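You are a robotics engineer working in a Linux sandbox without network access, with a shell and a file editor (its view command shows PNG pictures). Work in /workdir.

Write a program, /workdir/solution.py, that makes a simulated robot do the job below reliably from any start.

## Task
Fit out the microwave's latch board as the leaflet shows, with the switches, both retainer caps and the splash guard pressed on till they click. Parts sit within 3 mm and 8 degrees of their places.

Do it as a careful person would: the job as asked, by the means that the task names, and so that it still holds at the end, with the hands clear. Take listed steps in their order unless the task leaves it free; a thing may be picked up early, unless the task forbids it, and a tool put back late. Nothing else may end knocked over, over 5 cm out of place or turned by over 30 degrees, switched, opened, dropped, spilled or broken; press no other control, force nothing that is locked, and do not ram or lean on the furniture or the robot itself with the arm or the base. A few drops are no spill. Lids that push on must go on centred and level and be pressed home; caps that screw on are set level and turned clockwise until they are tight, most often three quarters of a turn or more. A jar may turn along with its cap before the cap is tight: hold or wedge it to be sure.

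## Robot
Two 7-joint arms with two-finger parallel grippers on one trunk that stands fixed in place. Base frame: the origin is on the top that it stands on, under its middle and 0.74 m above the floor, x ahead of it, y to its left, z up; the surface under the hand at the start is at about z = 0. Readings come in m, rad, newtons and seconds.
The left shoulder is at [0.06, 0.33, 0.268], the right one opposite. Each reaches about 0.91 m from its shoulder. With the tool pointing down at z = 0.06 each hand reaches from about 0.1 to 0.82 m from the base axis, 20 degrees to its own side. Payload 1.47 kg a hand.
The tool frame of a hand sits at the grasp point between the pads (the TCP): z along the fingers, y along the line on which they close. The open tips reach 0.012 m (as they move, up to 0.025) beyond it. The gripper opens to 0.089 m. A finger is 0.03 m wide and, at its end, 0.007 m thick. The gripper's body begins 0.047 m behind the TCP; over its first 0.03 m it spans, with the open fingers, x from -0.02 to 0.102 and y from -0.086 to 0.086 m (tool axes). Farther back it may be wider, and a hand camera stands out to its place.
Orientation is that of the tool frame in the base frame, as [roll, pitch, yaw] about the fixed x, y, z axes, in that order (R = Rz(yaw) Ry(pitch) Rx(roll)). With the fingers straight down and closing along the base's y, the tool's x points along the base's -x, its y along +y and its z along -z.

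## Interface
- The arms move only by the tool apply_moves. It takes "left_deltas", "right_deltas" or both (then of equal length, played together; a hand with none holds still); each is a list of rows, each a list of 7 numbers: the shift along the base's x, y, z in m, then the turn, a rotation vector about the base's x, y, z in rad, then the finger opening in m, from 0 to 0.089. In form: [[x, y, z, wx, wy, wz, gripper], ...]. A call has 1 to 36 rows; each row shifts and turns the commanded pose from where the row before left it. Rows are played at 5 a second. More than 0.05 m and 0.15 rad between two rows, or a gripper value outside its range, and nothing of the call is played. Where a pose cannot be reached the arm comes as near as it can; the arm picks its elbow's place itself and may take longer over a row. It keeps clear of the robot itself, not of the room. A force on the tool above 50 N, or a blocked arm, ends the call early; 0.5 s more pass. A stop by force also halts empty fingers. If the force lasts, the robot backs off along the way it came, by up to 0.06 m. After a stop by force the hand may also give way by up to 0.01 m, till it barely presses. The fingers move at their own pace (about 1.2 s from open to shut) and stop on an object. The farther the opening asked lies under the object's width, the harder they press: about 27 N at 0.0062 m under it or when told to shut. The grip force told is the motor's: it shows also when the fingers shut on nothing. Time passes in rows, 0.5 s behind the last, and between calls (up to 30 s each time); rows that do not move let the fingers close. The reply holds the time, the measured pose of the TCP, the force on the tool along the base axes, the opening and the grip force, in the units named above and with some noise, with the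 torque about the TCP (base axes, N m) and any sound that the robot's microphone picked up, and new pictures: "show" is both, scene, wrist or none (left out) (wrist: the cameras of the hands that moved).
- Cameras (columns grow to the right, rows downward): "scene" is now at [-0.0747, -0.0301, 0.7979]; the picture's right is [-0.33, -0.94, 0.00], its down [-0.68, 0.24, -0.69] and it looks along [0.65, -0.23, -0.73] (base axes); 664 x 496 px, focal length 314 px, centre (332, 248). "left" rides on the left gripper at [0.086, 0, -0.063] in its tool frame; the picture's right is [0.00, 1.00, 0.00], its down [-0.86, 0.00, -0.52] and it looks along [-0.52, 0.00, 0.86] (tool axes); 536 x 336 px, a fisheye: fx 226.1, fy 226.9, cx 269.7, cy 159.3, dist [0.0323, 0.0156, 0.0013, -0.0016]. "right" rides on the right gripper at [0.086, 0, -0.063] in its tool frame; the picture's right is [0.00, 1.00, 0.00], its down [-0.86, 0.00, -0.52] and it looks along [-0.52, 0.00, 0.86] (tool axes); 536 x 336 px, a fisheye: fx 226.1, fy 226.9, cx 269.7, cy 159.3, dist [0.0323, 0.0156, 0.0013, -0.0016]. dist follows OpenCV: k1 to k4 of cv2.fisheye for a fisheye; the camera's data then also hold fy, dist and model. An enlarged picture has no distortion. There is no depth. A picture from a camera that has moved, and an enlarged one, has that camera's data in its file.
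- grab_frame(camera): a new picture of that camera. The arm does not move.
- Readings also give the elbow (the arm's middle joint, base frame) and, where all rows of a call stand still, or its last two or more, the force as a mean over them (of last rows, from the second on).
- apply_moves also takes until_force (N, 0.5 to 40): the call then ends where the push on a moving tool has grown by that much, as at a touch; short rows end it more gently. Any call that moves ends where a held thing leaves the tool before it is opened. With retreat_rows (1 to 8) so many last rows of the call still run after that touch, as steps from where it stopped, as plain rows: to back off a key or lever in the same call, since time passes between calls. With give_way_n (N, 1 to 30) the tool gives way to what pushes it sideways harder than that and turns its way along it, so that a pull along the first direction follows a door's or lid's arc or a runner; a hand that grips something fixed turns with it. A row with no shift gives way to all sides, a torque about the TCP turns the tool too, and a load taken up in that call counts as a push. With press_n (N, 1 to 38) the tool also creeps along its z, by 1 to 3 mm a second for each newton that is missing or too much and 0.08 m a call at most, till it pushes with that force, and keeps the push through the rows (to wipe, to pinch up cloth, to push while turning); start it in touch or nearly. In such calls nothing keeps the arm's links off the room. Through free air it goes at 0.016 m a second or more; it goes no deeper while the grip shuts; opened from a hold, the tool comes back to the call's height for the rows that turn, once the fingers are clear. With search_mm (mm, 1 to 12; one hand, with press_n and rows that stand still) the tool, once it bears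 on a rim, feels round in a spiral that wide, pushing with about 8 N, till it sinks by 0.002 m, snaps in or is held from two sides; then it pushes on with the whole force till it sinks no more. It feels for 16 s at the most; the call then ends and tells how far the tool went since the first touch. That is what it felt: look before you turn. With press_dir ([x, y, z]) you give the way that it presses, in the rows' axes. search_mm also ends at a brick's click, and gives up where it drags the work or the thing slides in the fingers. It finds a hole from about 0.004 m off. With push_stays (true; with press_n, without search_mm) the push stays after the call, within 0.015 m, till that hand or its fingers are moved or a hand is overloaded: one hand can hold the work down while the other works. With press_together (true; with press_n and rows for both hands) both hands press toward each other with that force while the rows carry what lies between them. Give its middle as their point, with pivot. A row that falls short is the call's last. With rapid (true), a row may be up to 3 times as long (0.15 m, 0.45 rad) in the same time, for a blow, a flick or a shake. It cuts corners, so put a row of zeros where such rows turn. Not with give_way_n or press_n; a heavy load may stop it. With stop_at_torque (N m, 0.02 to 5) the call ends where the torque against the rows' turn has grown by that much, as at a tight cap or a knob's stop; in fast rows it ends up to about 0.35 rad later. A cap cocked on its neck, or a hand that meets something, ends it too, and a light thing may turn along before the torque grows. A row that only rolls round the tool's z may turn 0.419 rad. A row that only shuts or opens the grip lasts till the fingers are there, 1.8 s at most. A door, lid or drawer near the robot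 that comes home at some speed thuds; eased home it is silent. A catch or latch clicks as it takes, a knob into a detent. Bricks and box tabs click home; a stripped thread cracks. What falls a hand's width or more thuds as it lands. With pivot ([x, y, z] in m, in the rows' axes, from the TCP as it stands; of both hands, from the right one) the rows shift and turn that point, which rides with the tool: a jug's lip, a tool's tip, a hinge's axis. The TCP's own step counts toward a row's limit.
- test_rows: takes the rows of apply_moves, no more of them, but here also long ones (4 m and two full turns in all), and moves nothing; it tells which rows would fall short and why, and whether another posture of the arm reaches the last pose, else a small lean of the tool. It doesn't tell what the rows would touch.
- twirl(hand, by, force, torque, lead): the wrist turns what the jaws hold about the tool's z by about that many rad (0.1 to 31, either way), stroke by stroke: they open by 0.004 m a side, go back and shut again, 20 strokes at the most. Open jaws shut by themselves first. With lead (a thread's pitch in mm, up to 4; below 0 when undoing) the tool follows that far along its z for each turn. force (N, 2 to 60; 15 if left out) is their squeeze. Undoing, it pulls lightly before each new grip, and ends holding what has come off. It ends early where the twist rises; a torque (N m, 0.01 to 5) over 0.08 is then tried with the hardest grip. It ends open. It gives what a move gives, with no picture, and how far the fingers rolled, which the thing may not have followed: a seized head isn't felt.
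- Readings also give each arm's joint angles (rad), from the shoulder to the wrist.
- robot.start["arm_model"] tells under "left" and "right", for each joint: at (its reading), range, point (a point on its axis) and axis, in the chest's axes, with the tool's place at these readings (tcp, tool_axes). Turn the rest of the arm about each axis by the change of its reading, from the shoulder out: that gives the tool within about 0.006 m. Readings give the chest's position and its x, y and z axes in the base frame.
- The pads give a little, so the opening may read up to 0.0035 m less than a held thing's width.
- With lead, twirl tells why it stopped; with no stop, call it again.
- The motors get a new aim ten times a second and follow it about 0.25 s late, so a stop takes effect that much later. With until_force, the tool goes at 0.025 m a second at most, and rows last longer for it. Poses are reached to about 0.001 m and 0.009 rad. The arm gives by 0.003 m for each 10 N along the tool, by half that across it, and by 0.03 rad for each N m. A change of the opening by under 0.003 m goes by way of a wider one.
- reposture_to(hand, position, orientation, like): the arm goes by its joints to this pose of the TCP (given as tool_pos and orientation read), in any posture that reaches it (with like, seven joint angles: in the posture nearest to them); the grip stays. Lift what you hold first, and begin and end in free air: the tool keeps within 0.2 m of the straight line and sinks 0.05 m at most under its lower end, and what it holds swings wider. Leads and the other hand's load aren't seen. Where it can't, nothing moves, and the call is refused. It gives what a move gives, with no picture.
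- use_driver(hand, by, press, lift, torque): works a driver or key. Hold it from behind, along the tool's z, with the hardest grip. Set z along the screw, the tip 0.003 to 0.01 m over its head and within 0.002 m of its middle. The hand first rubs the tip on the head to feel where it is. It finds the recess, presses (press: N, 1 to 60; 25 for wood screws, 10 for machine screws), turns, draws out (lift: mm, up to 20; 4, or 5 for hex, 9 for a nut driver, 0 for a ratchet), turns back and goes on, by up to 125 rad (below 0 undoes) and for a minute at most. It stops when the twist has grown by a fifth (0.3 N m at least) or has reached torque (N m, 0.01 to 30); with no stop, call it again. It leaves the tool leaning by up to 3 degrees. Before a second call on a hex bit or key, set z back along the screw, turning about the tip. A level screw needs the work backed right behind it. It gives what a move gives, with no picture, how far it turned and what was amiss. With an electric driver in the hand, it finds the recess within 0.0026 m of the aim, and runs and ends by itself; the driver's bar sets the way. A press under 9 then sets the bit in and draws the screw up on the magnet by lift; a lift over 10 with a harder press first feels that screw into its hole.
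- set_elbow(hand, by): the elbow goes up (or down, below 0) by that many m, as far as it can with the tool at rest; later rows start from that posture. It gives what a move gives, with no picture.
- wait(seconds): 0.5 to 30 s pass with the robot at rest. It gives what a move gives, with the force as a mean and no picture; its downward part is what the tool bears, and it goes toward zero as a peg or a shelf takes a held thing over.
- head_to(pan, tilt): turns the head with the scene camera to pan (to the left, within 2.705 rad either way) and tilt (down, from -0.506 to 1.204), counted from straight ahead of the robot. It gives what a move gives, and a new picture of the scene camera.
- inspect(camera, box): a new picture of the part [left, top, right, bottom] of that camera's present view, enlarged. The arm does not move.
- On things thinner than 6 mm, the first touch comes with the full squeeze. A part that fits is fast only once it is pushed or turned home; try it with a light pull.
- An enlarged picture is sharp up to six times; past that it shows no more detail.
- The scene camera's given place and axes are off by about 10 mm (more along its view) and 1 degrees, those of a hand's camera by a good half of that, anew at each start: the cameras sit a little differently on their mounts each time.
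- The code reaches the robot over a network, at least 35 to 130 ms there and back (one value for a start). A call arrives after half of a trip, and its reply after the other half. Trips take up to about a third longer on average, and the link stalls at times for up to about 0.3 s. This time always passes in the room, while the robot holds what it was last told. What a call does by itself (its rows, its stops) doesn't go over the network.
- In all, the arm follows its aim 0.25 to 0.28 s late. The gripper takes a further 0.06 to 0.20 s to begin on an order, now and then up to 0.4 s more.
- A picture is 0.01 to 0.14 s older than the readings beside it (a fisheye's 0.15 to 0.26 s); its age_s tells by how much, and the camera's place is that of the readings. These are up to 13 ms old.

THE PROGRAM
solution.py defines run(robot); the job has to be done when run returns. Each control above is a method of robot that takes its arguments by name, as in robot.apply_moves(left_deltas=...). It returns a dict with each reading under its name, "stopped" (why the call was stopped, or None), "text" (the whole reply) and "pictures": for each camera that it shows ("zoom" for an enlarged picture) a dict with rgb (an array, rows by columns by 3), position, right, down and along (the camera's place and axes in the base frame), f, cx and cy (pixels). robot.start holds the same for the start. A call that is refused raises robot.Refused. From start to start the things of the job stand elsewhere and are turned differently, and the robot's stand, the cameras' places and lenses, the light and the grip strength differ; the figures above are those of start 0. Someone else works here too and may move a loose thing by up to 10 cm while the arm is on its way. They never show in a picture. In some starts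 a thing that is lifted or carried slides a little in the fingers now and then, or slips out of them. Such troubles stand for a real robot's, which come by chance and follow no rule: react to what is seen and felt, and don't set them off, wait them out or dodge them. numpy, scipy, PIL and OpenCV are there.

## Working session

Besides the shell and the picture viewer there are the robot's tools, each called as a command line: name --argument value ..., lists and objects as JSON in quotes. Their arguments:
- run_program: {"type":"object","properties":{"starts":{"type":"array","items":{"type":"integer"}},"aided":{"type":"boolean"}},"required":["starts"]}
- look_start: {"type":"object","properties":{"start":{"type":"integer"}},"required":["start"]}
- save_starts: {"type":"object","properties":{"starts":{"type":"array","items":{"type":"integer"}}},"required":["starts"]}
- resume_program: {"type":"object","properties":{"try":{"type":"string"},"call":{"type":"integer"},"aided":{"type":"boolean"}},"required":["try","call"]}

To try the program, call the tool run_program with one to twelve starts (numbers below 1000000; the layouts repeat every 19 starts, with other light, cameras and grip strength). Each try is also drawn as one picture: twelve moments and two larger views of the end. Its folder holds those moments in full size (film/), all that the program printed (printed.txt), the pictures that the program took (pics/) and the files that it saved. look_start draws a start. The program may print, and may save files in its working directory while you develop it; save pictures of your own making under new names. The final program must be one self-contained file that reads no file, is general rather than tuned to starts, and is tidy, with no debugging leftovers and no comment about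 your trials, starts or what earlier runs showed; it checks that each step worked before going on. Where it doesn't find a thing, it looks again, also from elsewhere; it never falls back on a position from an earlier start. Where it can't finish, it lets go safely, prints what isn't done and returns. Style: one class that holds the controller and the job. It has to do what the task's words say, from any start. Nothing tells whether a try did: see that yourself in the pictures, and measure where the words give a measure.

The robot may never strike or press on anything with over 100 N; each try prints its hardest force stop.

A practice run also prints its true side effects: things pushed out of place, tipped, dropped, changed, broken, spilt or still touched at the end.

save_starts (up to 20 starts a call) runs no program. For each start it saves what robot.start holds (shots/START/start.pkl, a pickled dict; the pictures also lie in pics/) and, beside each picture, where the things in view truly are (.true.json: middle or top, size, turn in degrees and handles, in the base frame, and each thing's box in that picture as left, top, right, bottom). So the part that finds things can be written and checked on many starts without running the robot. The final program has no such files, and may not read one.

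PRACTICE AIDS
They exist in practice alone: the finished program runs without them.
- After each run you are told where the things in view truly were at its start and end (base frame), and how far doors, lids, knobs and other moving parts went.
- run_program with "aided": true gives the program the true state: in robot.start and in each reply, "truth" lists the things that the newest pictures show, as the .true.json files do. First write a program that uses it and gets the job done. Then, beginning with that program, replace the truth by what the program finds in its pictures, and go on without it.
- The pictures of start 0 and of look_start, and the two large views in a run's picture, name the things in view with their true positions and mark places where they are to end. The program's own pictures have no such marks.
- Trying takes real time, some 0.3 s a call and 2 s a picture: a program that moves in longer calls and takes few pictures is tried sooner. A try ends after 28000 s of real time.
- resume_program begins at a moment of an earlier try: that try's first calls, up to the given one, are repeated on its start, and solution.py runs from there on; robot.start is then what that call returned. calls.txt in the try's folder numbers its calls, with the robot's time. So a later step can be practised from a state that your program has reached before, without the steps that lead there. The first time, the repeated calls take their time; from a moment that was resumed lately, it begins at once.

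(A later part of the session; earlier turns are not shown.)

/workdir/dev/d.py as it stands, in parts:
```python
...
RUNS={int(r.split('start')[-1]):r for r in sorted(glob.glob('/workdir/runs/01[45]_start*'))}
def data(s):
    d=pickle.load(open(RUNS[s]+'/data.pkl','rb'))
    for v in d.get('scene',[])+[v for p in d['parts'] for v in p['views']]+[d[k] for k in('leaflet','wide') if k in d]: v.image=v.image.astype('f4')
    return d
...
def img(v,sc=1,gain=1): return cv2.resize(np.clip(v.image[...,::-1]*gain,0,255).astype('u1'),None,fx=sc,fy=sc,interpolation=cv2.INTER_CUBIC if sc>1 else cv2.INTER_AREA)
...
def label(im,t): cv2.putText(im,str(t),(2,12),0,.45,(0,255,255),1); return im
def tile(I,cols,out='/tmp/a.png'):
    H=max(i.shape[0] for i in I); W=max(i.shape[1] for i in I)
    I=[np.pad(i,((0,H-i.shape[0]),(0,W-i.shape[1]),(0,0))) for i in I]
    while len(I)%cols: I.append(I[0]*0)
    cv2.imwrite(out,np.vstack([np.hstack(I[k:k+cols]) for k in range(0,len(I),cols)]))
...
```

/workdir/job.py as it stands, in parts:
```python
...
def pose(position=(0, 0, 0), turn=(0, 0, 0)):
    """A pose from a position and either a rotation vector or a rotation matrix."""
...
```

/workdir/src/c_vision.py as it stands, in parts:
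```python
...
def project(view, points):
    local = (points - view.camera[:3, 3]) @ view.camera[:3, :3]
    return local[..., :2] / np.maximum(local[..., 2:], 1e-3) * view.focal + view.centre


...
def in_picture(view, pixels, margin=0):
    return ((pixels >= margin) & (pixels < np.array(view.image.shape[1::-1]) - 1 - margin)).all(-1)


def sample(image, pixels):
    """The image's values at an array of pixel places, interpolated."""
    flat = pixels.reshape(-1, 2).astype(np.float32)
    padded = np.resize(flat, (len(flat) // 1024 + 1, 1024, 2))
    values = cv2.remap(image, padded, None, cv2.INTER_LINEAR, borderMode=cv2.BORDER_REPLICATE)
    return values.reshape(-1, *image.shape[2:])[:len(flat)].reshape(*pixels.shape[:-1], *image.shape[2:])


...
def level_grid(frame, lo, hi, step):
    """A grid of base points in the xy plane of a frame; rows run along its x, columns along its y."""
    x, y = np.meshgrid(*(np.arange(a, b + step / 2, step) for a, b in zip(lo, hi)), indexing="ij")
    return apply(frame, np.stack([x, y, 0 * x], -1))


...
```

```bash
cd /workdir && cat src/c_vision.py
```

```text
# ---------------------------------------------------------------- pictures

def camera_of(picture):
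    axes = np.array([picture["right"], picture["down"], picture["along"]]).T
    return pose(picture["position"], Rotation.from_matrix(axes).as_matrix())


def view_of(picture, camera, tool=None, opening=None):
    """A picture without distortion, with its camera's pose and the pose of the hand that bears it."""
    image = np.asarray(picture["rgb"], np.float32)
    return Record(image=cv2.GaussianBlur(image, (0, 0), 0.8), camera=camera, focal=picture["f"],
                  centre=np.array([picture["cx"], picture["cy"]]), tool=tool, opening=opening)


def project(view, points):
    local = (points - view.camera[:3, 3]) @ view.camera[:3, :3]
    return local[..., :2] / np.maximum(local[..., 2:], 1e-3) * view.focal + view.centre


def rays(view, pixels):
    flat = (pixels - view.centre) / view.focal
    return unit(np.concatenate([flat, np.ones_like(flat[..., :1])], -1) @ view.camera[:3, :3].T)


def on_level(view, pixels, height):
    """Where the rays through these pixels meet a level plane."""
    eye, way = view.camera[:3, 3], rays(view, pixels)
    return eye + way * (height - eye[2]) / np.minimum(way[..., 2:], -1e-3)


def fisheye_pixel(lens, local):
    off_axis = np.hypot(local[0], local[1]) + 1e-9
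    theta = np.arctan2(off_axis, local[2])
    bent = theta * np.polyval([*lens["dist"][::-1], 1], theta ** 2)
    return np.array([lens["cx"], lens["cy"]]) + np.array([lens["f"], lens["fy"]]) * bent * local[:2] / off_axis


def in_picture(view, pixels, margin=0):
    return ((pixels >= margin) & (pixels < np.array(view.image.shape[1::-1]) - 1 - margin)).all(-1)


def sample(image, pixels):
    """The image's values at an array of pixel places, interpolated."""
    flat = pixels.reshape(-1, 2).astype(np.float32)
    padded = np.resize(flat, (len(flat) // 1024 + 1, 1024, 2))
    values = cv2.remap(image, padded, None, cv2.INTER_LINEAR, borderMode=cv2.BORDER_REPLICATE)
    return values.reshape(-1, *image.shape[2:])[:len(flat)].reshape(*pixels.shape[:-1], *image.shape[2:])


def behind_hand(view, points):
    """Which of the points the camera's own hand hides."""
    if view.tool is None:
        return np.zeros(len(points), bool)
    into_tool = inverse(view.tool)
    hand = finger_shape(view.opening, view.opening) + HAND_BODY[:1]
    return hidden(hand, apply(into_tool, points), apply(into_tool, view.camera[:3, 3]))


def level_grid(frame, lo, hi, step):
    """A grid of base points in the xy plane of a frame; rows run along its x, columns along its y."""
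    x, y = np.meshgrid(*(np.arange(a, b + step / 2, step) for a, b in zip(lo, hi)), indexing="ij")
    return apply(frame, np.stack([x, y, 0 * x], -1))


def normal_steps(view, points, tangents):
    """The pixels of points on edges, and the unit steps across those edges in the picture."""
    pixels = project(view, points)
    along = unit(project(view, points + 0.1 * MM * tangents) - pixels)
    return pixels, along[..., ::-1] * [1, -1]


def edge_contrast(view, points, tangents, step=1.0):
    """How much the colour changes across the edges at these points."""
    pixels, across = normal_steps(view, points, tangents)
    change = sample(view.image, pixels + step * across) - sample(view.image, pixels - step * across)
    return np.linalg.norm(change, axis=-1) * in_picture(view, pixels)


def match_edges(thing, where, view, reach):
    """For each visible edge sample of a model, the nearest strong edge within reach pixels."""
    edges = visible_edges(thing, apply(inverse(where), view.camera[:3, 3]))
    points = apply(where, edges.place)
    pixels, across = normal_steps(view, points, edges.tangent @ where[:3, :3].T)
    keep = in_picture(view, pixels, reach + 3) & ~behind_hand(view, points)
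    pixels, across = pixels[keep], across[keep]
    offsets = np.arange(-reach - 1.5, reach + 1.6, 0.5)
    line = pixels[:, None] + offsets[:, None] * across[:, None]
    along = across[:, None, ::-1] * [1, -1]
    profile = sum(sample(view.image, line + k * along) for k in (-1.5, 0, 1.5)) / 3
    slope = np.linalg.norm(profile[:, 2:] - profile[:, :-2], axis=2)
    left, middle, right = slope[:, :-2], slope[:, 1:-1], slope[:, 2:]
    offsets = offsets[2:-2]
    merit = middle * ((middle >= right) & (middle > left)) * np.exp(-(offsets / reach) ** 2)
    best = np.arange(len(pixels)), merit.argmax(1)
    curve = np.minimum(left[best] - 2 * middle[best] + right[best], -1e-6)
    found = merit[best] > 0
    miss = offsets[best[1]] + 0.25 * (left[best] - right[best]) / curve * found
    return Record(place=edges.place[keep], across=across, hit=pixels + miss[:, None] * across,
                  miss=miss, strength=middle[best] * found, rim=edges.rim[keep])


def edge_misses(view, where, match):
    return ((project(view, apply(where, match.place)) - match.hit) * match.across).sum(1)


def robust_step(misses, state, trust, spread, scale, rounds=3):
    """Refines a state so that misses(state) is small; spread is each entry's prior deviation."""
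    prior = np.diag(3 / np.asarray(spread, float) ** 2)
    start, first = state, misses(state)
    slopes = np.stack([(misses(state + 1e-6 * e) - first) / 1e-6 for e in np.eye(len(state))], 1)
    for _ in range(rounds):
        miss = first + slopes @ (state - start)
        weight = trust / (1 + (miss / scale) ** 2)
        state = state - np.linalg.solve(slopes.T @ (slopes * weight[:, None]) + prior,
                                        slopes.T @ (weight * miss) + prior @ state)
    return state


def fit_edges(thing, where, views, reaches, spread, about=None):
    """Moves a model's pose till its edges lie on those of the pictures.

    The reaches are lengths on the thing. The pose shifts and turns along the axes of the frame about.
    """
    about = where if about is None else about
    rest = inverse(about) @ where
    state = np.zeros(6)
    for reach in reaches:
        where = about @ twist(state) @ rest
        sizes = [reach * v.focal / np.linalg.norm(where[:3, 3] - v.camera[:3, 3]) + 1 for v in views]
        matches = [match_edges(thing, where, v, size) for v, size in zip(views, sizes)]
        trust = np.concatenate([np.minimum(m.strength / 8, 1) ** 2 for m in matches])

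        def misses(s):
            return np.concatenate([edge_misses(v, about @ twist(s) @ rest, m) for v, m in zip(views, matches)])

        state = robust_step(misses, state, trust, spread, max(0.6, np.mean(sizes) / 4))
    return about @ twist(state) @ rest


# ---------------------------------------------------------------- finding the board and the stand

def match_board(view, around, reach, yaws, step, margin):
    """The board's likeliest level pose near a point, and how well the picture fits it (1 at best)."""
    outline = FIXTURE[0].hi[:2] + margin
    flat = level_grid(pose(), -outline, outline, step)
    template = np.zeros(flat.shape, np.float32) + (120, 125, 120)
    for shape, colour in ((JOB_BOARD, (75, 105, 135)), (FIXTURE, (60, 62, 70)), (PLATE, (220, 210, 190))):
        template[((flat >= shape[0].lo) & (flat <= shape[0].hi))[..., :2].all(-1)] = colour
    template = cv2.GaussianBlur(template.astype(np.float32), (0, 0), 1)
    best = (-1, None)
    for yaw in yaws:
        points = level_grid(pose(around, yaw * EZ), -outline - reach, outline + reach, step)
        image = sample(view.image, project(view, points))
        _, score, _, (column, row) = cv2.minMaxLoc(cv2.matchTemplate(image, template, cv2.TM_CCOEFF_NORMED))
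        if score > best[0]:
            corner = pose(points[row, column], yaw * EZ)
            best = (score, corner @ pose([*outline, 0]))
    return best


def match_board_closely(view, board):
    """Where the board seems to be in a hand camera's view, whose height may be off too."""
    yaws = np.arctan2(board[1, 0], board[0, 0]) + np.arange(-4, 4.1, 1.6) * DEG
    return max((match_board(view, board[:3, 3] + lift * EZ, 0.05, yaws, 1.5 * MM, 0.006)
                for lift in np.arange(-24, 25, 4) * MM), key=lambda found: found[0])


def stand_lines():
    """Points and tangents along the edges of the stand that show from above and behind."""
    points, tangents = [], []
    side, top, back = STAND_HALF_WIDTH * EY, np.array([-STAND_LEAN, 0, STAND_HEIGHT]), -STAND_DEPTH * EX
    lines = [(-side, side), (top - side, top + side), (back - side, back + side)]
    lines += [(s, s + end) for s in (side, -side) for end in (top, back)]
    for a, b in lines:
        points.append(np.linspace(a, b, 18)[1:-1])
        tangents.append(np.tile(unit(b - a), (16, 1)))
    return np.vstack(points), np.vstack(tangents)


def match_stand(view, board):
    """The leaflet stand's likeliest pose behind the board, and the share of its edges that show."""
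    points, tangents = stand_lines()
    lo, hi, steps = np.array([-0.2, -0.3, -0.15]), np.array([-0.05, 0.3, 0.15]), np.array([6 * MM, 8 * MM, 0.025])
    for width in (2.0, 1.0):
        trials = grid(lo / steps, hi / steps, 1) * steps
        scores = np.zeros(len(trials))
        for yaw in np.unique(trials[:, 2]):
            these = trials[:, 2] == yaw
            turned = board @ pose(-PLATE_HEIGHT * EZ, yaw * EZ)
            moved = apply(turned, points) + ((trials[these] * [1, 1, 0]) @ board[:3, :3].T)[:, None]
            contrast = edge_contrast(view, moved, tangents @ turned[:3, :3].T, width)
            scores[these] = np.minimum(contrast / 40, 1).mean(1)
        best = trials[scores.argmax()]
        lo, hi, steps = best - 1.5 * steps, best + 1.5 * steps, steps / 3
    return scores.max(), board @ pose([best[0], best[1], -PLATE_HEIGHT], best[2] * EZ)


def fit_mount(found, mount, board, board_is_free):
    """Fits a hand camera's mount, its focal length and the board's pose to (view, rough board pose) pairs.

    Each view's pose may also be off a little by itself, as the readings are.
    """
    views = [v for v, _ in found]
    focals = [v.focal for v in views]
    loose = [0.03, 0.03, 0.0004, 0.0005, 0.0005, 0.1] if board_is_free else [1e-4] * 6
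    spread = [0.008] * 3 + [0.015] * 3 + loose + [0.002] + ([0.2 * MM] * 3 + [0.001] * 3) * len(views)

    def place(state):
        for k, view in enumerate(views):
            view.camera = view.tool @ twist(state[13 + 6 * k:]) @ mount @ twist(state)
            view.focal = focals[k] * (1 + state[12])
        return board @ twist(state[6:])

    marks = grid(PLATE[0].lo * [1, 1, 0], PLATE[0].hi, 0.04)
    seen = [project(v, apply(where, marks)) for v, where in found]

    def mark_misses(state):
        where = place(state)
        return np.concatenate([(project(v, apply(where, marks)) - s).ravel() for v, s in zip(views, seen)])

    state = np.zeros(len(spread))
    for _ in range(2):
        state = robust_step(mark_misses, state, 0.1, spread, 8)
    for reach in (12, 9, 7, 5, 3, 2, 2):
        matches = [match_edges(BOARD, place(state), v, reach) for v in views]

        def misses(state):
            where = place(state)
            return np.concatenate([edge_misses(v, where, m) for v, m in zip(views, matches)])

        trust = np.concatenate([np.minimum(m.strength / 20, 1) ** 2 for m in matches])
        state = robust_step(misses, state, trust / 4, spread, max(0.4, reach / 4))
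    return mount @ twist(state), 1 + state[12], place(state), np.median(np.abs(misses(state)))
```

```bash
cd /workdir && cat src/m_motion.py; cat dev/d.py dev/logged.py dev/collect.py
```

```text
# ---------------------------------------------------------------- the controller and the job

HANDS = ("left", "right")
TRAVEL_HEIGHT = 0.11
CLUTTER_HEIGHT = 0.058
SAFE_GAP = 0.010


def fail(reason):
    raise RuntimeError(reason)


class LatchBoardJob:
    """Drives both arms and the cameras through the steps of the leaflet."""

    def __init__(self, robot):
        self.robot = robot
        self.readings = robot.start
        self.sounds = []
        self.board = self.stand = None
        self.scene_fix = np.eye(4)
        chest = pose(robot.start["chest position"], np.array(robot.start["chest axes"]).T)
        self.arms = {}
        for hand in HANDS:
            data = robot.start["arm_model"][hand]
            self.arms[hand] = Record(
                chest=chest, points=np.array(data["point"]), axes=unit(np.array(data["axis"])),
                zero=np.array(data["at"]), limits=np.array(data["range"]),
                tool=pose(data["tcp"], Rotation.from_matrix(np.array(data["tool_axes"]).T).as_matrix()),
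                shoulder=apply(chest, np.array(data["point"][0])), side=1 if hand == "left" else -1,
                lens=robot.start["pictures"][hand], mount=CAMERA_MOUNT, zoom=1.0, calibrated=False,
                opening=OPEN, load=None)

    # ------------------------------------------------------------ readings and moves

    def tool(self, hand):
        turn = Rotation.from_euler("xyz", self.readings[hand + "_orientation"])
        return pose(self.readings[hand + "_tool_pos"], turn.as_matrix())

    def joints(self, hand):
        return np.array(self.readings[hand + "_joint angles"])

    def width(self, hand):
        return self.readings[hand + "_gripper_width"]

    def force(self, hand):
        return np.array(self.readings[hand + "_ft_force"])

    def note(self, reply):
        self.readings = reply
        self.sounds += [s for s in ("snap", "click", "pop") if s in str(reply.get("heard", ""))]
        return reply["stopped"]

    def play(self, hand, steps, opening=None, rest=0, **options):
        """Plays six-number steps and some rows of rest; returns why the arm stopped early, or None."""
        arm = self.arms[hand]
        arm.opening = arm.opening if opening is None else float(np.clip(opening, 0, OPEN))
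        rows = [[*map(float, step), arm.opening] for step in [*steps, *np.zeros((rest, 6))]]
        for first in range(0, len(rows), 36):
            stopped = self.note(self.robot.apply_moves(**{hand + "_deltas": rows[first:first + 36]}, **options))
            if stopped:
                return stopped
        return None

    def move(self, hand, goal, stride=0.03, **options):
        """Moves the tool straight to a pose near by."""
        tool = self.tool(hand)
        step = np.r_[goal[:3, 3] - tool[:3, 3], turn_between(tool, goal)]
        count = int(max(np.linalg.norm(step[:3]) / stride, np.linalg.norm(step[3:]) / 0.12)) + 1
        return self.play(hand, [step / count] * count, **options)

    def settle(self, hand, goal, within=0.5 * MM):
        """Corrects the tool's pose in free air till it reads as the goal."""
        for _ in range(5):
            tool = self.tool(hand)
            step = np.r_[goal[:3, 3] - tool[:3, 3], turn_between(tool, goal)]
            if np.linalg.norm(step * [1, 1, 0.5, 0.03, 0.03, 0.03]) < within:
                return
            self.move(hand, twist(np.r_[tool[:3, 3] + 0.8 * step[:3], 0.8 * step[3:]])
                      @ pose(turn=tool[:3, :3]), rest=1)

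    def azimuth(self, hand, position):
        ahead = position - self.arms[hand].shoulder
        return np.arctan2(ahead[1], ahead[0])

    def hand_points(self, hand, tool):
        arm = self.arms[hand]
        points = hand_skin(round(arm.opening / MM))
        return apply(tool, points if arm.load is None else np.vstack([points, arm.load]))

    def hand_room(self, hand, tool):
        return stand_distance(apply(inverse(self.stand), self.hand_points(hand, tool))).min()

    def arm_room(self, hand, joints):
        """How far the arm is from the leaflet stand and from the things on the table."""
        centres, radii = arm_balls(self.arms[hand], joints)
        gaps = np.minimum(stand_distance(apply(inverse(self.stand), centres)), centres[:, 2] - 0.03)
        return (gaps - radii).min()

    def posture(self, hand, goal, onward=()):
        """Joint angles for a pose from which rows can go on through further poses safely, or None."""
        if min(self.hand_room(hand, tool) for tool in (goal, *onward)) < SAFE_GAP:
            return None
        arm, ahead = self.arms[hand], self.azimuth(hand, goal[:3, 3])
        spin = wrap(yaw_and_lean(goal)[0] - ahead)
        joints = solve_arm(arm, [-arm.side * ahead, 0.1, 0, 2.2, 0, 0.85, arm.side * spin], goal)
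        swivel = np.array([1, 0, -1, 0, 0, 0, 0])
        best, most = None, SAFE_GAP
        while joints is not None and most < 0.03 and joints[0] < 1.8:
            trail = [joints]
            for tool in onward:
                trail.append(None if trail[-1] is None else solve_arm(arm, trail[-1], tool))
            if trail[-1] is not None:
                room = min(self.arm_room(hand, q) for q in (joints - 0.25 * swivel, *trail))
                if room > most:
                    best, most = joints, room + 3 * MM
            joints = solve_arm(arm, joints + 0.3 * swivel, goal, first_free=1)
        return best

    def sweep_is_clear(self, hand, start, end):
        """Whether the arm can go straight by its joints from one posture to another."""
        way = np.linspace(start, end, int(np.abs(end - start).max() / 0.15) + 5)
        tools = [arm_frames(self.arms[hand], q)[2] for q in way]
        rooms = np.array([[self.arm_room(hand, q), self.hand_room(hand, tool),
                           self.hand_points(hand, tool)[:, 2].min() - CLUTTER_HEIGHT]
                          for q, tool in zip(way, tools)])
        return (rooms >= np.minimum([SAFE_GAP, SAFE_GAP, 4 * MM], rooms[[0, -1]].min(0) - 2 * MM)).all()

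    def travel(self, hand, goal, onward=()):
        """Takes the tool through free air to the goal, by way of higher poses if need be."""
        end = self.posture(hand, goal, onward)
        if end is None:
            fail(f"the {hand} arm cannot get there safely")
        here = self.tool(hand)
        middle = (here[:3, 3] + goal[:3, 3]) / 2

        def via(tool, position, height, least_x):
            spin = np.clip(wrap(yaw_and_lean(tool)[0] - self.azimuth(hand, tool[:3, 3])), -2.5, 2.5)
            place = np.array([max(position[0], least_x), position[1], max(position[2], height)])
            return tool_pose(place, self.azimuth(hand, place) + spin)

        detours = [[], [via(goal, middle, 0.17, 0)], [via(here, here[:3, 3], 0.2, 0.4)],
                   [via(goal, goal[:3, 3], 0.2, 0.4)],
                   [via(tool, tool[:3, 3], 0.25, 0.44) for tool in (here, goal)]]
        for stops in detours:
            postures = [self.joints(hand), *(self.posture(hand, stop) for stop in stops), end]
            if all(a is not None and b is not None and self.sweep_is_clear(hand, a, b)
                   for a, b in zip(postures, postures[1:])):
                for stop, like in zip([*stops, goal], postures[1:]):
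                    self.reposture(hand, stop, like)
                return
        fail(f"the {hand} arm has no safe way")

    def reposture(self, hand, goal, like):
        orientation = Rotation.from_matrix(goal[:3, :3]).as_euler("xyz")
        try:
            stopped = self.note(self.robot.reposture_to(hand=hand, position=goal[:3, 3].tolist(),
                                                        orientation=orientation.tolist(), like=like.tolist()))
        except self.robot.Refused as refusal:
            stopped = str(refusal)
        if stopped:
            fail(f"the {hand} arm did not get there: {stopped}")

    def park(self, hand):
        """Takes a hand out of the head camera's view and out of the other hand's way."""
        side = self.arms[hand].side
        place = np.array([0.38, 0.5 * side, 0.30])
        if np.linalg.norm(self.tool(hand)[:3, 3] - place) > 0.02:
            spin = np.clip(side * self.joints(hand)[6], -2.1, 2.1)
            self.travel(hand, tool_pose(place, self.azimuth(hand, place) + spin))

    # ------------------------------------------------------------ cameras

    def window(self, hand, tool, target, radius):
        """The box of the hand camera's picture that shows a ball, or None if the ball is out of view."""
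        arm = self.arms[hand]
        local = apply(inverse(tool @ arm.mount), target)
        middle = fisheye_pixel(arm.lens, local)
        size = np.array(arm.lens["rgb"].shape[1::-1])
        half = np.clip(arm.lens["f"] * np.arctan(radius / np.linalg.norm(local)), 42, 0.45 * size[1])
        inside = np.clip(middle, half + 1, size - half - 1)
        if np.abs(inside - middle).max() > 0.35 * half:
            return None
        return [int(v) for v in (*(inside - half), *(inside + half))]

    def look(self, hand, target, radius):
        """An enlarged picture of the hand's camera round a target."""
        self.note(self.robot.wait(seconds=0.5))
        arm, tool = self.arms[hand], self.tool(hand)
        window = self.window(hand, tool, target, radius) or fail("the target is out of the camera's view")
        picture = self.robot.inspect(camera=hand, box=window)["pictures"]["zoom"]
        view = view_of(picture, tool @ arm.mount, tool, self.width(hand))
        view.focal *= arm.zoom
        return view

    def viewpoints(self, hand, target, radius, wishes):
        """For each wish (shift, yaw, lean), goes to the nearest pose that can see the target."""
        ahead = self.azimuth(hand, target)
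        if self.arms[hand].side * self.joints(hand)[6] > 0:
            wishes = wishes[::-1]
        for shift, yaw, lean in wishes:
            options = sorted(product((0, 0.04, 0.08, 0.13), np.arange(8) * 45 * DEG, (0, -0.4, 0.4, -0.8, 0.8)),
                             key=lambda o: o[0] + 0.08 * abs(o[2]))
            for away, toward, turned in [o for o in options if o[0] or not o[1]]:
                tool = tool_pose(target + shift + away * heading(ahead + toward), ahead + yaw + turned, lean)
                if self.can_see(hand, tool, target, radius) and self.posture(hand, tool) is not None:
                    self.travel(hand, tool)
                    yield self.look(hand, target, radius)
                    break

    def can_see(self, hand, tool, target, radius):
        view = Record(tool=tool, camera=tool @ self.arms[hand].mount, opening=OPEN)
        near = target + min(0.6 * radius, 0.025) * np.array([EX, -EX, EY, -EY, 0 * EZ])
        sight = np.linspace(target, view.camera[:3, 3], 12)
        return (self.window(hand, tool, target, radius) is not None and not behind_hand(view, near).any()
                and stand_distance(apply(inverse(self.stand), sight)).min() > 0)

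    def scene_view(self, picture):
        return view_of(picture, self.scene_fix @ camera_of(picture))

    def find_board(self):
        """Finds the latch board and the leaflet stand with the head camera."""
        for pan in (self.readings["head pan, tilt"][0], 0.0, -0.5, 0.5):
            reply = self.robot.head_to(pan=float(pan), tilt=0.95)
            self.note(reply)
            self.scene = reply["pictures"]["scene"]
            view = self.scene_view(self.scene)
            score, board = match_board(view, [0.45, 0, PLATE_HEIGHT], 0.45, np.arange(-180, 180, 6) * DEG, 5 * MM, 0.06)
            yaws = np.arctan2(board[1, 0], board[0, 0]) + np.arange(-5, 5.1, 0.5) * DEG
            _, board = match_board(view, board[:3, 3], 0.02, yaws, 2 * MM, 0.03)
            shown, stand = match_stand(view, board)
            if score > 0.62 and shown > 0.5:
                self.board, self.stand = board, stand
                return
        fail("the board and its leaflet were not found")

    def calibrate(self, hand):
        """Measures how the hand's camera is mounted and, with the first hand, where the board is."""
        arm, first = self.arms[hand], not any(a.calibrated for a in self.arms.values())
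        ahead = heading(self.azimuth(hand, self.board[:3, 3]))
        left = np.cross(EZ, ahead)
        wishes = [(0.12 * EZ + 0.03 * left, -2.0, 0 * EZ), (0.11 * EZ - 0.06 * left, -0.7, 0.3 * ahead),
                  (0.13 * EZ + 0.03 * ahead, 0.0, 0 * EZ), (0.11 * EZ + 0.06 * left, 0.7, -0.3 * ahead),
                  (0.12 * EZ - 0.03 * left, 2.0, 0 * EZ)]
        views = list(self.viewpoints(hand, self.board[:3, 3], 0.14, wishes if first else wishes[::2]))
        found = [(v, *match_board_closely(v, self.board)) for v in views]
        found = [(v, where) for v, score, where in found if score > 0.5]
        if len(found) < (3 if first else 2):
            fail(f"the {hand} camera does not see the board")
        mount, zoom, board, miss = fit_mount(found, arm.mount, self.board, first)
        if miss > 1.0:
            fail(f"the {hand} camera could not be calibrated")
        arm.mount, arm.zoom, arm.calibrated = mount, arm.zoom * zoom, True
        correction = board @ inverse(self.board)
        self.board, self.stand, self.scene_fix = board, correction @ self.stand, correction @ self.scene_fix
import sys; sys.path.insert(0,'/workdir')
from job import *
import pickle,glob,time,json
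np.set_printoptions(precision=2,suppress=True,linewidth=220)
RUNS={int(r.split('start')[-1]):r for r in sorted(glob.glob('/workdir/runs/01[45]_start*'))}
def data(s):
    d=pickle.load(open(RUNS[s]+'/data.pkl','rb'))
    for v in d.get('scene',[])+[v for p in d['parts'] for v in p['views']]+[d[k] for k in('leaflet','wide') if k in d]: v.image=v.image.astype('f4')
    return d
def rawviews(run):
    D=pickle.load(open(run+'/calls.pkl','rb')); j=LatchBoardJob(Record(start=D['start'])); V=[]
    for name,k,o in D['calls']:
        if 'left_tool_pos' in o: j.readings=o
        if name=='inspect' and k['camera']!='scene':
            h=k['camera']; t=j.tool(h); v=view_of(o['pictures']['zoom'],t@CAMERA_MOUNT,t,j.width(h)); v.hand=h; V.append(v)
    return V
def img(v,sc=1,gain=1): return cv2.resize(np.clip(v.image[...,::-1]*gain,0,255).astype('u1'),None,fx=sc,fy=sc,interpolation=cv2.INTER_CUBIC if sc>1 else cv2.INTER_AREA)
def dots(im,uv,sc=1,col=(0,255,0),r=.5):
    for a in uv: cv2.circle(im,tuple(np.round(((a+.5)*sc-.5)*16).astype(int).tolist()),int(16*r),col,-1,cv2.LINE_AA,4)
    return im
def draw(v,thing,X,sc=1,gain=1,im=None,col=(0,255,0)):
    e=visible_edges(thing,apply(inverse(X),v.camera[:3,3])); return dots(img(v,sc,gain) if im is None else im,project(v,apply(X,e.place)),sc,col)
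def label(im,t): cv2.putText(im,str(t),(2,12),0,.45,(0,255,255),1); return im
def tile(I,cols,out='/tmp/a.png'):
    H=max(i.shape[0] for i in I); W=max(i.shape[1] for i in I)
    I=[np.pad(i,((0,H-i.shape[0]),(0,W-i.shape[1]),(0,0))) for i in I]
    while len(I)%cols: I.append(I[0]*0)
    cv2.imwrite(out,np.vstack([np.hstack(I[k:k+cols]) for k in range(0,len(I),cols)]))
def show(X): return np.r_[X[:3,3]*1000,Rotation.from_matrix(X[:3,:3]).as_euler('xyz',degrees=True)].round(1)
def trueboard(d): return pose([t for t in d['things'] if t['name']=='latch board'][0]['centre'])
import pickle, time, numpy as np
class Logged:
    "dev wrapper: records every call"
    def __init__(s,r):
        s.r=r; s.start=r.start; s.Refused=r.Refused; s.calls=[]; s.t0=time.time()
    def __getattr__(s,name):
        f=getattr(s.r,name)
        def call(**k):
            o=f(**k); s.calls.append((name,k,o)); return o
        return call
    def save(s,**extra):
        pickle.dump(dict(start=s.start,calls=s.calls,**extra),open('calls.pkl','wb'))


def run(robot):
    import sys, time, pickle, json, glob, traceback
    sys.path.insert(0,'/workdir/dev')
    from logged import Logged
    np.set_printoptions(precision=2,suppress=True,linewidth=200)
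    r=Logged(robot); j=LatchBoardJob(r); out=dict(parts=[])
    things=None
    for s in range(19):
        d=pickle.load(open(f'/workdir/shots/{s}/start.pkl','rb'))
        tb={t['name']:t for t in json.load(open(f'/workdir/shots/{s}/pics/000_scene.true.json'))['things']}
        mine={t['name']:t for t in robot.start['truth']}
        if all(np.allclose(mine[k]['centre'],tb[k]['centre'],atol=.003) for k in mine if k in tb and 'cap' not in k):
            things=[]
            for f in sorted(glob.glob(f'/workdir/shots/{s}/pics/*.true.json')):
                for t in json.load(open(f))['things']:
                    if not any(t['name']==u['name'] and t['centre']==u['centre'] for u in things): things.append(t)
    try:
        t0=time.time()
        j.find_board()
        for h in HANDS: j.park(h)
        order=sorted(HANDS,key=lambda h:np.linalg.norm(j.arms[h].shoulder-j.board[:3,3]))
        for h in order:
            j.calibrate(h); j.park(h)
            a=j.arms[h]; e=inverse(CAMERA_MOUNT)@a.mount
            print(h,'mount',e[:3,3]*1000,turn_between(np.eye(4),e)*1000,a.zoom,'board',j.board[:3,3]*1000,turn_between(np.eye(4),j.board)/DEG,time.time()-t0)
        v=j.scene_view(j.scene); out['scene']=[]
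        for y0,y1 in((-.42,.03),(-.03,.42)):
            u=project(v,apply(j.board,grid([-.16,y0,-.03],[.26,y1,0],1)))
            bx=np.clip(np.r_[u.min(0),u.max(0)],0,[664,496]*2).astype(int).tolist()
            p=r.inspect(camera='scene',box=bx)['pictures']['zoom']; out['scene'].append(j.scene_view(p))
        for h in order:
            for t in things:
                if 'latch' in t['name']: continue
                c=np.array(t['centre']); dd={k:np.linalg.norm((j.arms[k].shoulder-c)[:2])-(.1 if k==order[0] and j.posture(k,tool_pose([c[0],c[1],.11],0),[tool_pose([c[0],c[1],.03],0)]) is not None else 0) for k in HANDS}
                if 'hand' not in t: t['hand']=min(dd,key=dd.get)
                if t['hand']!=h: continue
                rad=t['size'][0]/2+.018; j.park([k for k in HANDS if k!=h][0]); t1=time.time()
                V=list(j.viewpoints(h,c,rad,[((TRAVEL_HEIGHT-c[2])*EZ,y,0*EZ) for y in(-2.1,0,2.1)]))
                now=[u for u in r.calls[-1][2].get('truth',[]) if u['name']==t['name']]
                len(V)<3 and print(t['name'],h,len(V))
                out['parts'].append(dict(truth=t,now=now,views=V,hand=h))
            if h==order[0]:
                c=apply(j.board,np.array([.09,0,.24]))
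                g=tool_pose(c,0)
                if j.posture(h,g) is not None:
                    j.travel(h,g); out['leaflet']=j.look(h,apply(j.stand,np.array([-.05,0,.08])),.25); out['wide']=j.look(h,apply(j.board,np.array([.06,0,0])),.4)
            j.park(h)
    except Exception: traceback.print_exc(file=sys.stdout)
    out.update(board=j.board,stand=j.stand,things=things)
    for v in out.get('scene',[])+[v for p in out['parts'] for v in p['views']]+[out[k] for k in('leaflet','wide') if k in out]: v.image=v.image.astype('f2')
    pickle.dump(out,open('data.pkl','wb')); r.save(); print('time',time.time()-t0,j.readings['t'],len(r.calls))
```

```bash
cd /workdir/dev && nproc && free -g && cat > t_view.py <<'E'
from d import *
s=int(sys.argv[1]); d=data(s)
I=[label(cv2.resize(img(v),(664,496)),s) for v in d['scene']]
tile(I,2,'/tmp/b.png')
I=[]
for p in d['parts']:
    print(p['truth']['name'],p['hand'],[v.image.shape for v in p['views']],[round(v.focal) for v in p['views']],p['truth'])
    for v in p['views']: I.append(label(cv2.resize(img(v),(250,250),interpolation=cv2.INTER_CUBIC),p['truth']['name']))
tile(I,6)
E
python t_view.py 0
```

```text
2
               total        used        free      shared  buff/cache   available
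Mem:               3           0           2           0           1           3
Swap:              0           0           0
yellow switch lever right [(536, 536, 3), (536, 536, 3), (536, 536, 3)] [1289, 1299, 1289] {'name': 'yellow switch lever', 'centre': [0.513, -0.346, 0.013], 'size': [0.037, 0.022, 0.01], 'yaw': 127.0, 'tilt': 29, 'foot_top_z': [0.0, 0.027], 'box': [42, 150, 51, 158], 'hand': 'right'}
black door switch right [(536, 536, 3), (536, 536, 3), (536, 536, 3)] [1339, 1345, 1347] {'name': 'black door switch', 'centre': [0.604, -0.098, 0.005], 'size': [0.037, 0.018, 0.01], 'yaw': 47.0, 'tilt': 0, 'foot_top_z': [0.0, 0.01], 'box': [136, 180, 155, 196], 'hand': 'right'}
red door switch right [(536, 536, 3), (536, 536, 3), (536, 536, 3)] [1261, 1271, 1261] {'name': 'red door switch', 'centre': [0.458, -0.271, 0.017], 'size': [0.037, 0.018, 0.01], 'yaw': -44.0, 'tilt': 0, 'foot_top_z': [0.012, 0.022], 'box': [50, 118, 62, 138], 'hand': 'right'}
black retainer cap right [(536, 536, 3), (536, 536, 3), (536, 536, 3)] [1396, 1398, 1396] {'name': 'black retainer cap', 'centre': [0.605, 0.034, 0.006], 'size': [0.015, 0.015, 0.011], 'yaw': 104.0, 'tilt': 180, 'foot_top_z': [0.0, 0.011], 'box': [204, 188, 214, 198], 'hand': 'right'}
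black retainer cap right [(536, 536, 3), (536, 536, 3), (536, 536, 3)] [1402, 1404, 1404] {'name': 'black retainer cap', 'centre': [0.455, 0.048, 0.018], 'size': [0.015, 0.015, 0.011], 'yaw': 106.0, 'tilt': 0, 'foot_top_z': [0.012, 0.023], 'box': [197, 110, 208, 122], 'hand': 'right'}
splash guard right [(536, 536, 3), (536, 536, 3), (536, 536, 3)] [384, 385, 385] {'name': 'splash guard', 'centre': [0.496, -0.09, 0.026], 'size': [0.176, 0.027, 0.027], 'yaw': -84.0, 'tilt': 0, 'foot_top_z': [0.012, 0.039], 'box': [89, 131, 178, 158], 'hand': 'right'}
green switch lever left [(536, 536, 3), (536, 536, 3), (536, 536, 3)] [869, 862, 860] {'name': 'green switch lever', 'centre': [0.533, 0.094, 0.017], 'size': [0.074, 0.022, 0.01], 'yaw': -178.0, 'tilt': 0, 'foot_top_z': [0.012, 0.022], 'box': [227, 140, 245, 182], 'hand': 'left'}
blue door switch left [(536, 536, 3), (536, 536, 3), (536, 536, 3)] [1404, 1386, 1386] {'name': 'blue door switch', 'centre': [0.417, 0.18, 0.005], 'size': [0.037, 0.018, 0.01], 'yaw': -8.0, 'tilt': 0, 'foot_top_z': [0.0, 0.01], 'box': [288, 73, 304, 100], 'hand': 'left'}
```

View /tmp/a.png

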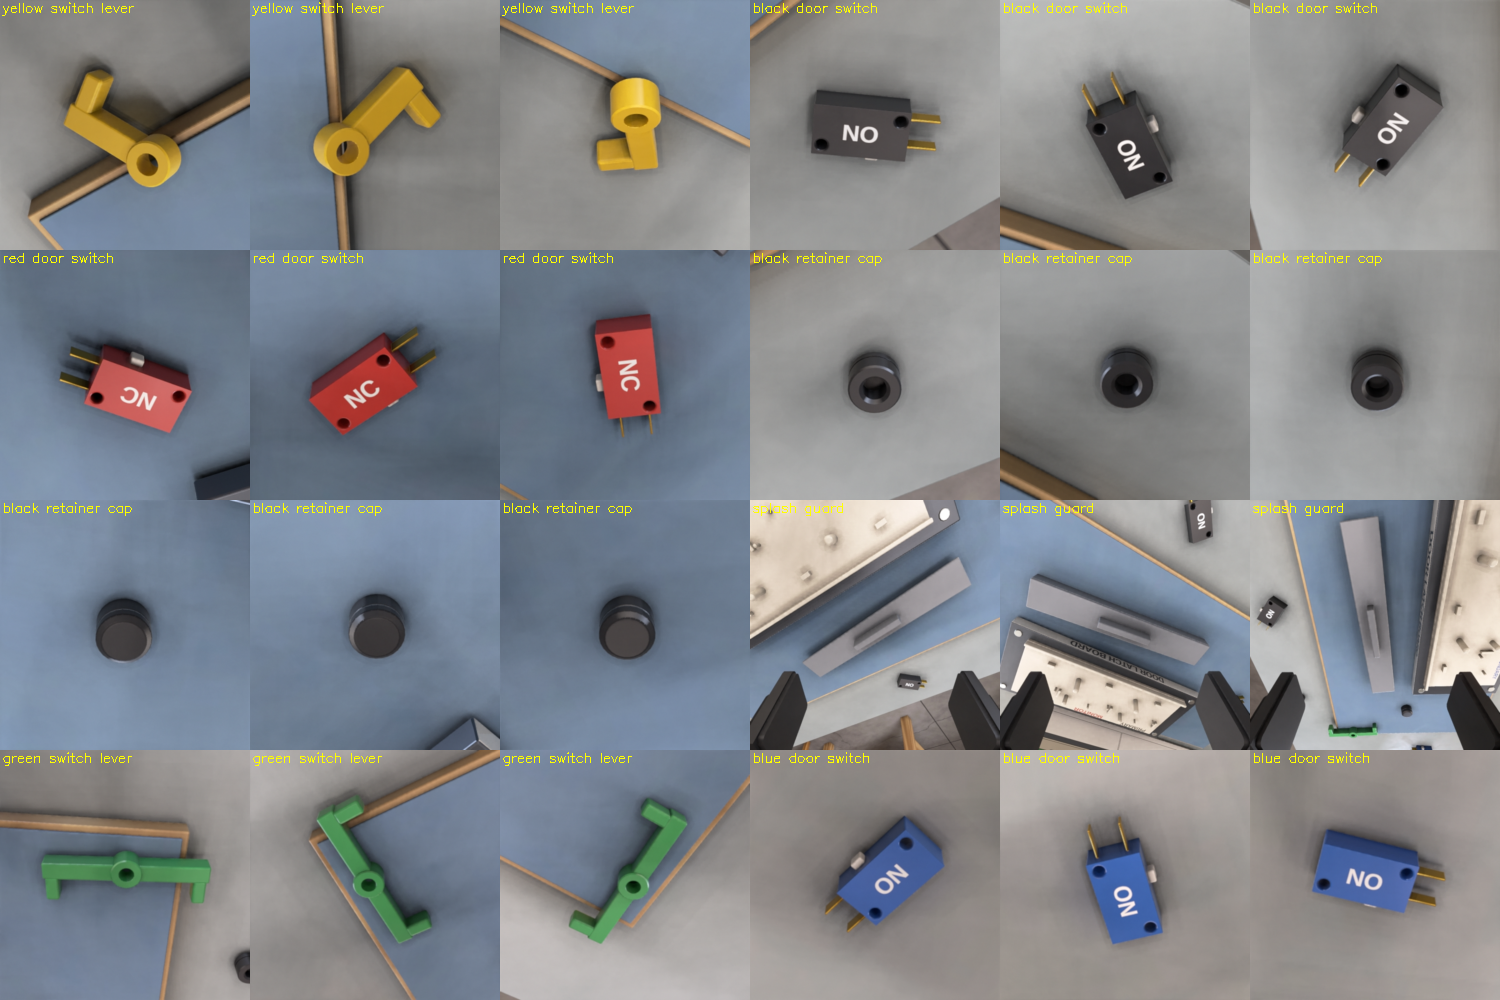

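View /tmp/b.png

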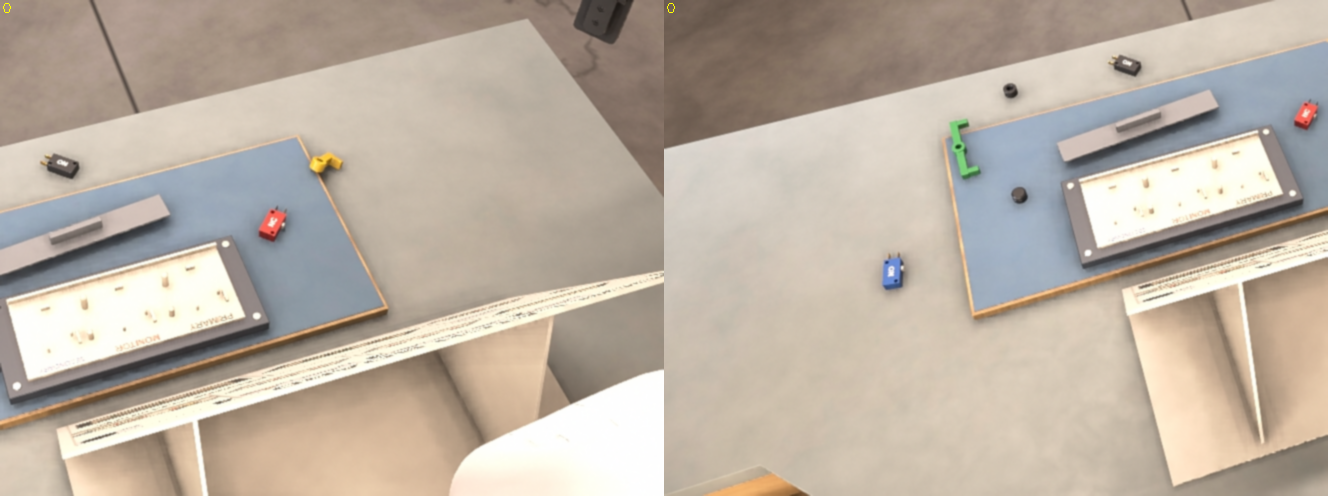

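```bash
cd /workdir/dev && cat > t_ortho.py <<'E'
from d import *
I=[]
for s in sorted(RUNS):
    d=data(s); B=d['board']
    P=level_grid(B@pose([0,0,-.018]),[-.2,-.42],[.28,.42],.00125)
    out=np.zeros(P.shape,'f4')
    for v in d['scene']:
        u=project(v,P); m=in_picture(v,u); out[m]=sample(v.image,u)[m]
    im=np.ascontiguousarray(out[::-1,::-1,::-1].astype('u1')); I.append(label(im,s))
tile(I[:8],2,'/tmp/a.png'); tile(I[8:],2,'/tmp/b.png')
E
python t_ortho.py
```

```text
(no output)
```

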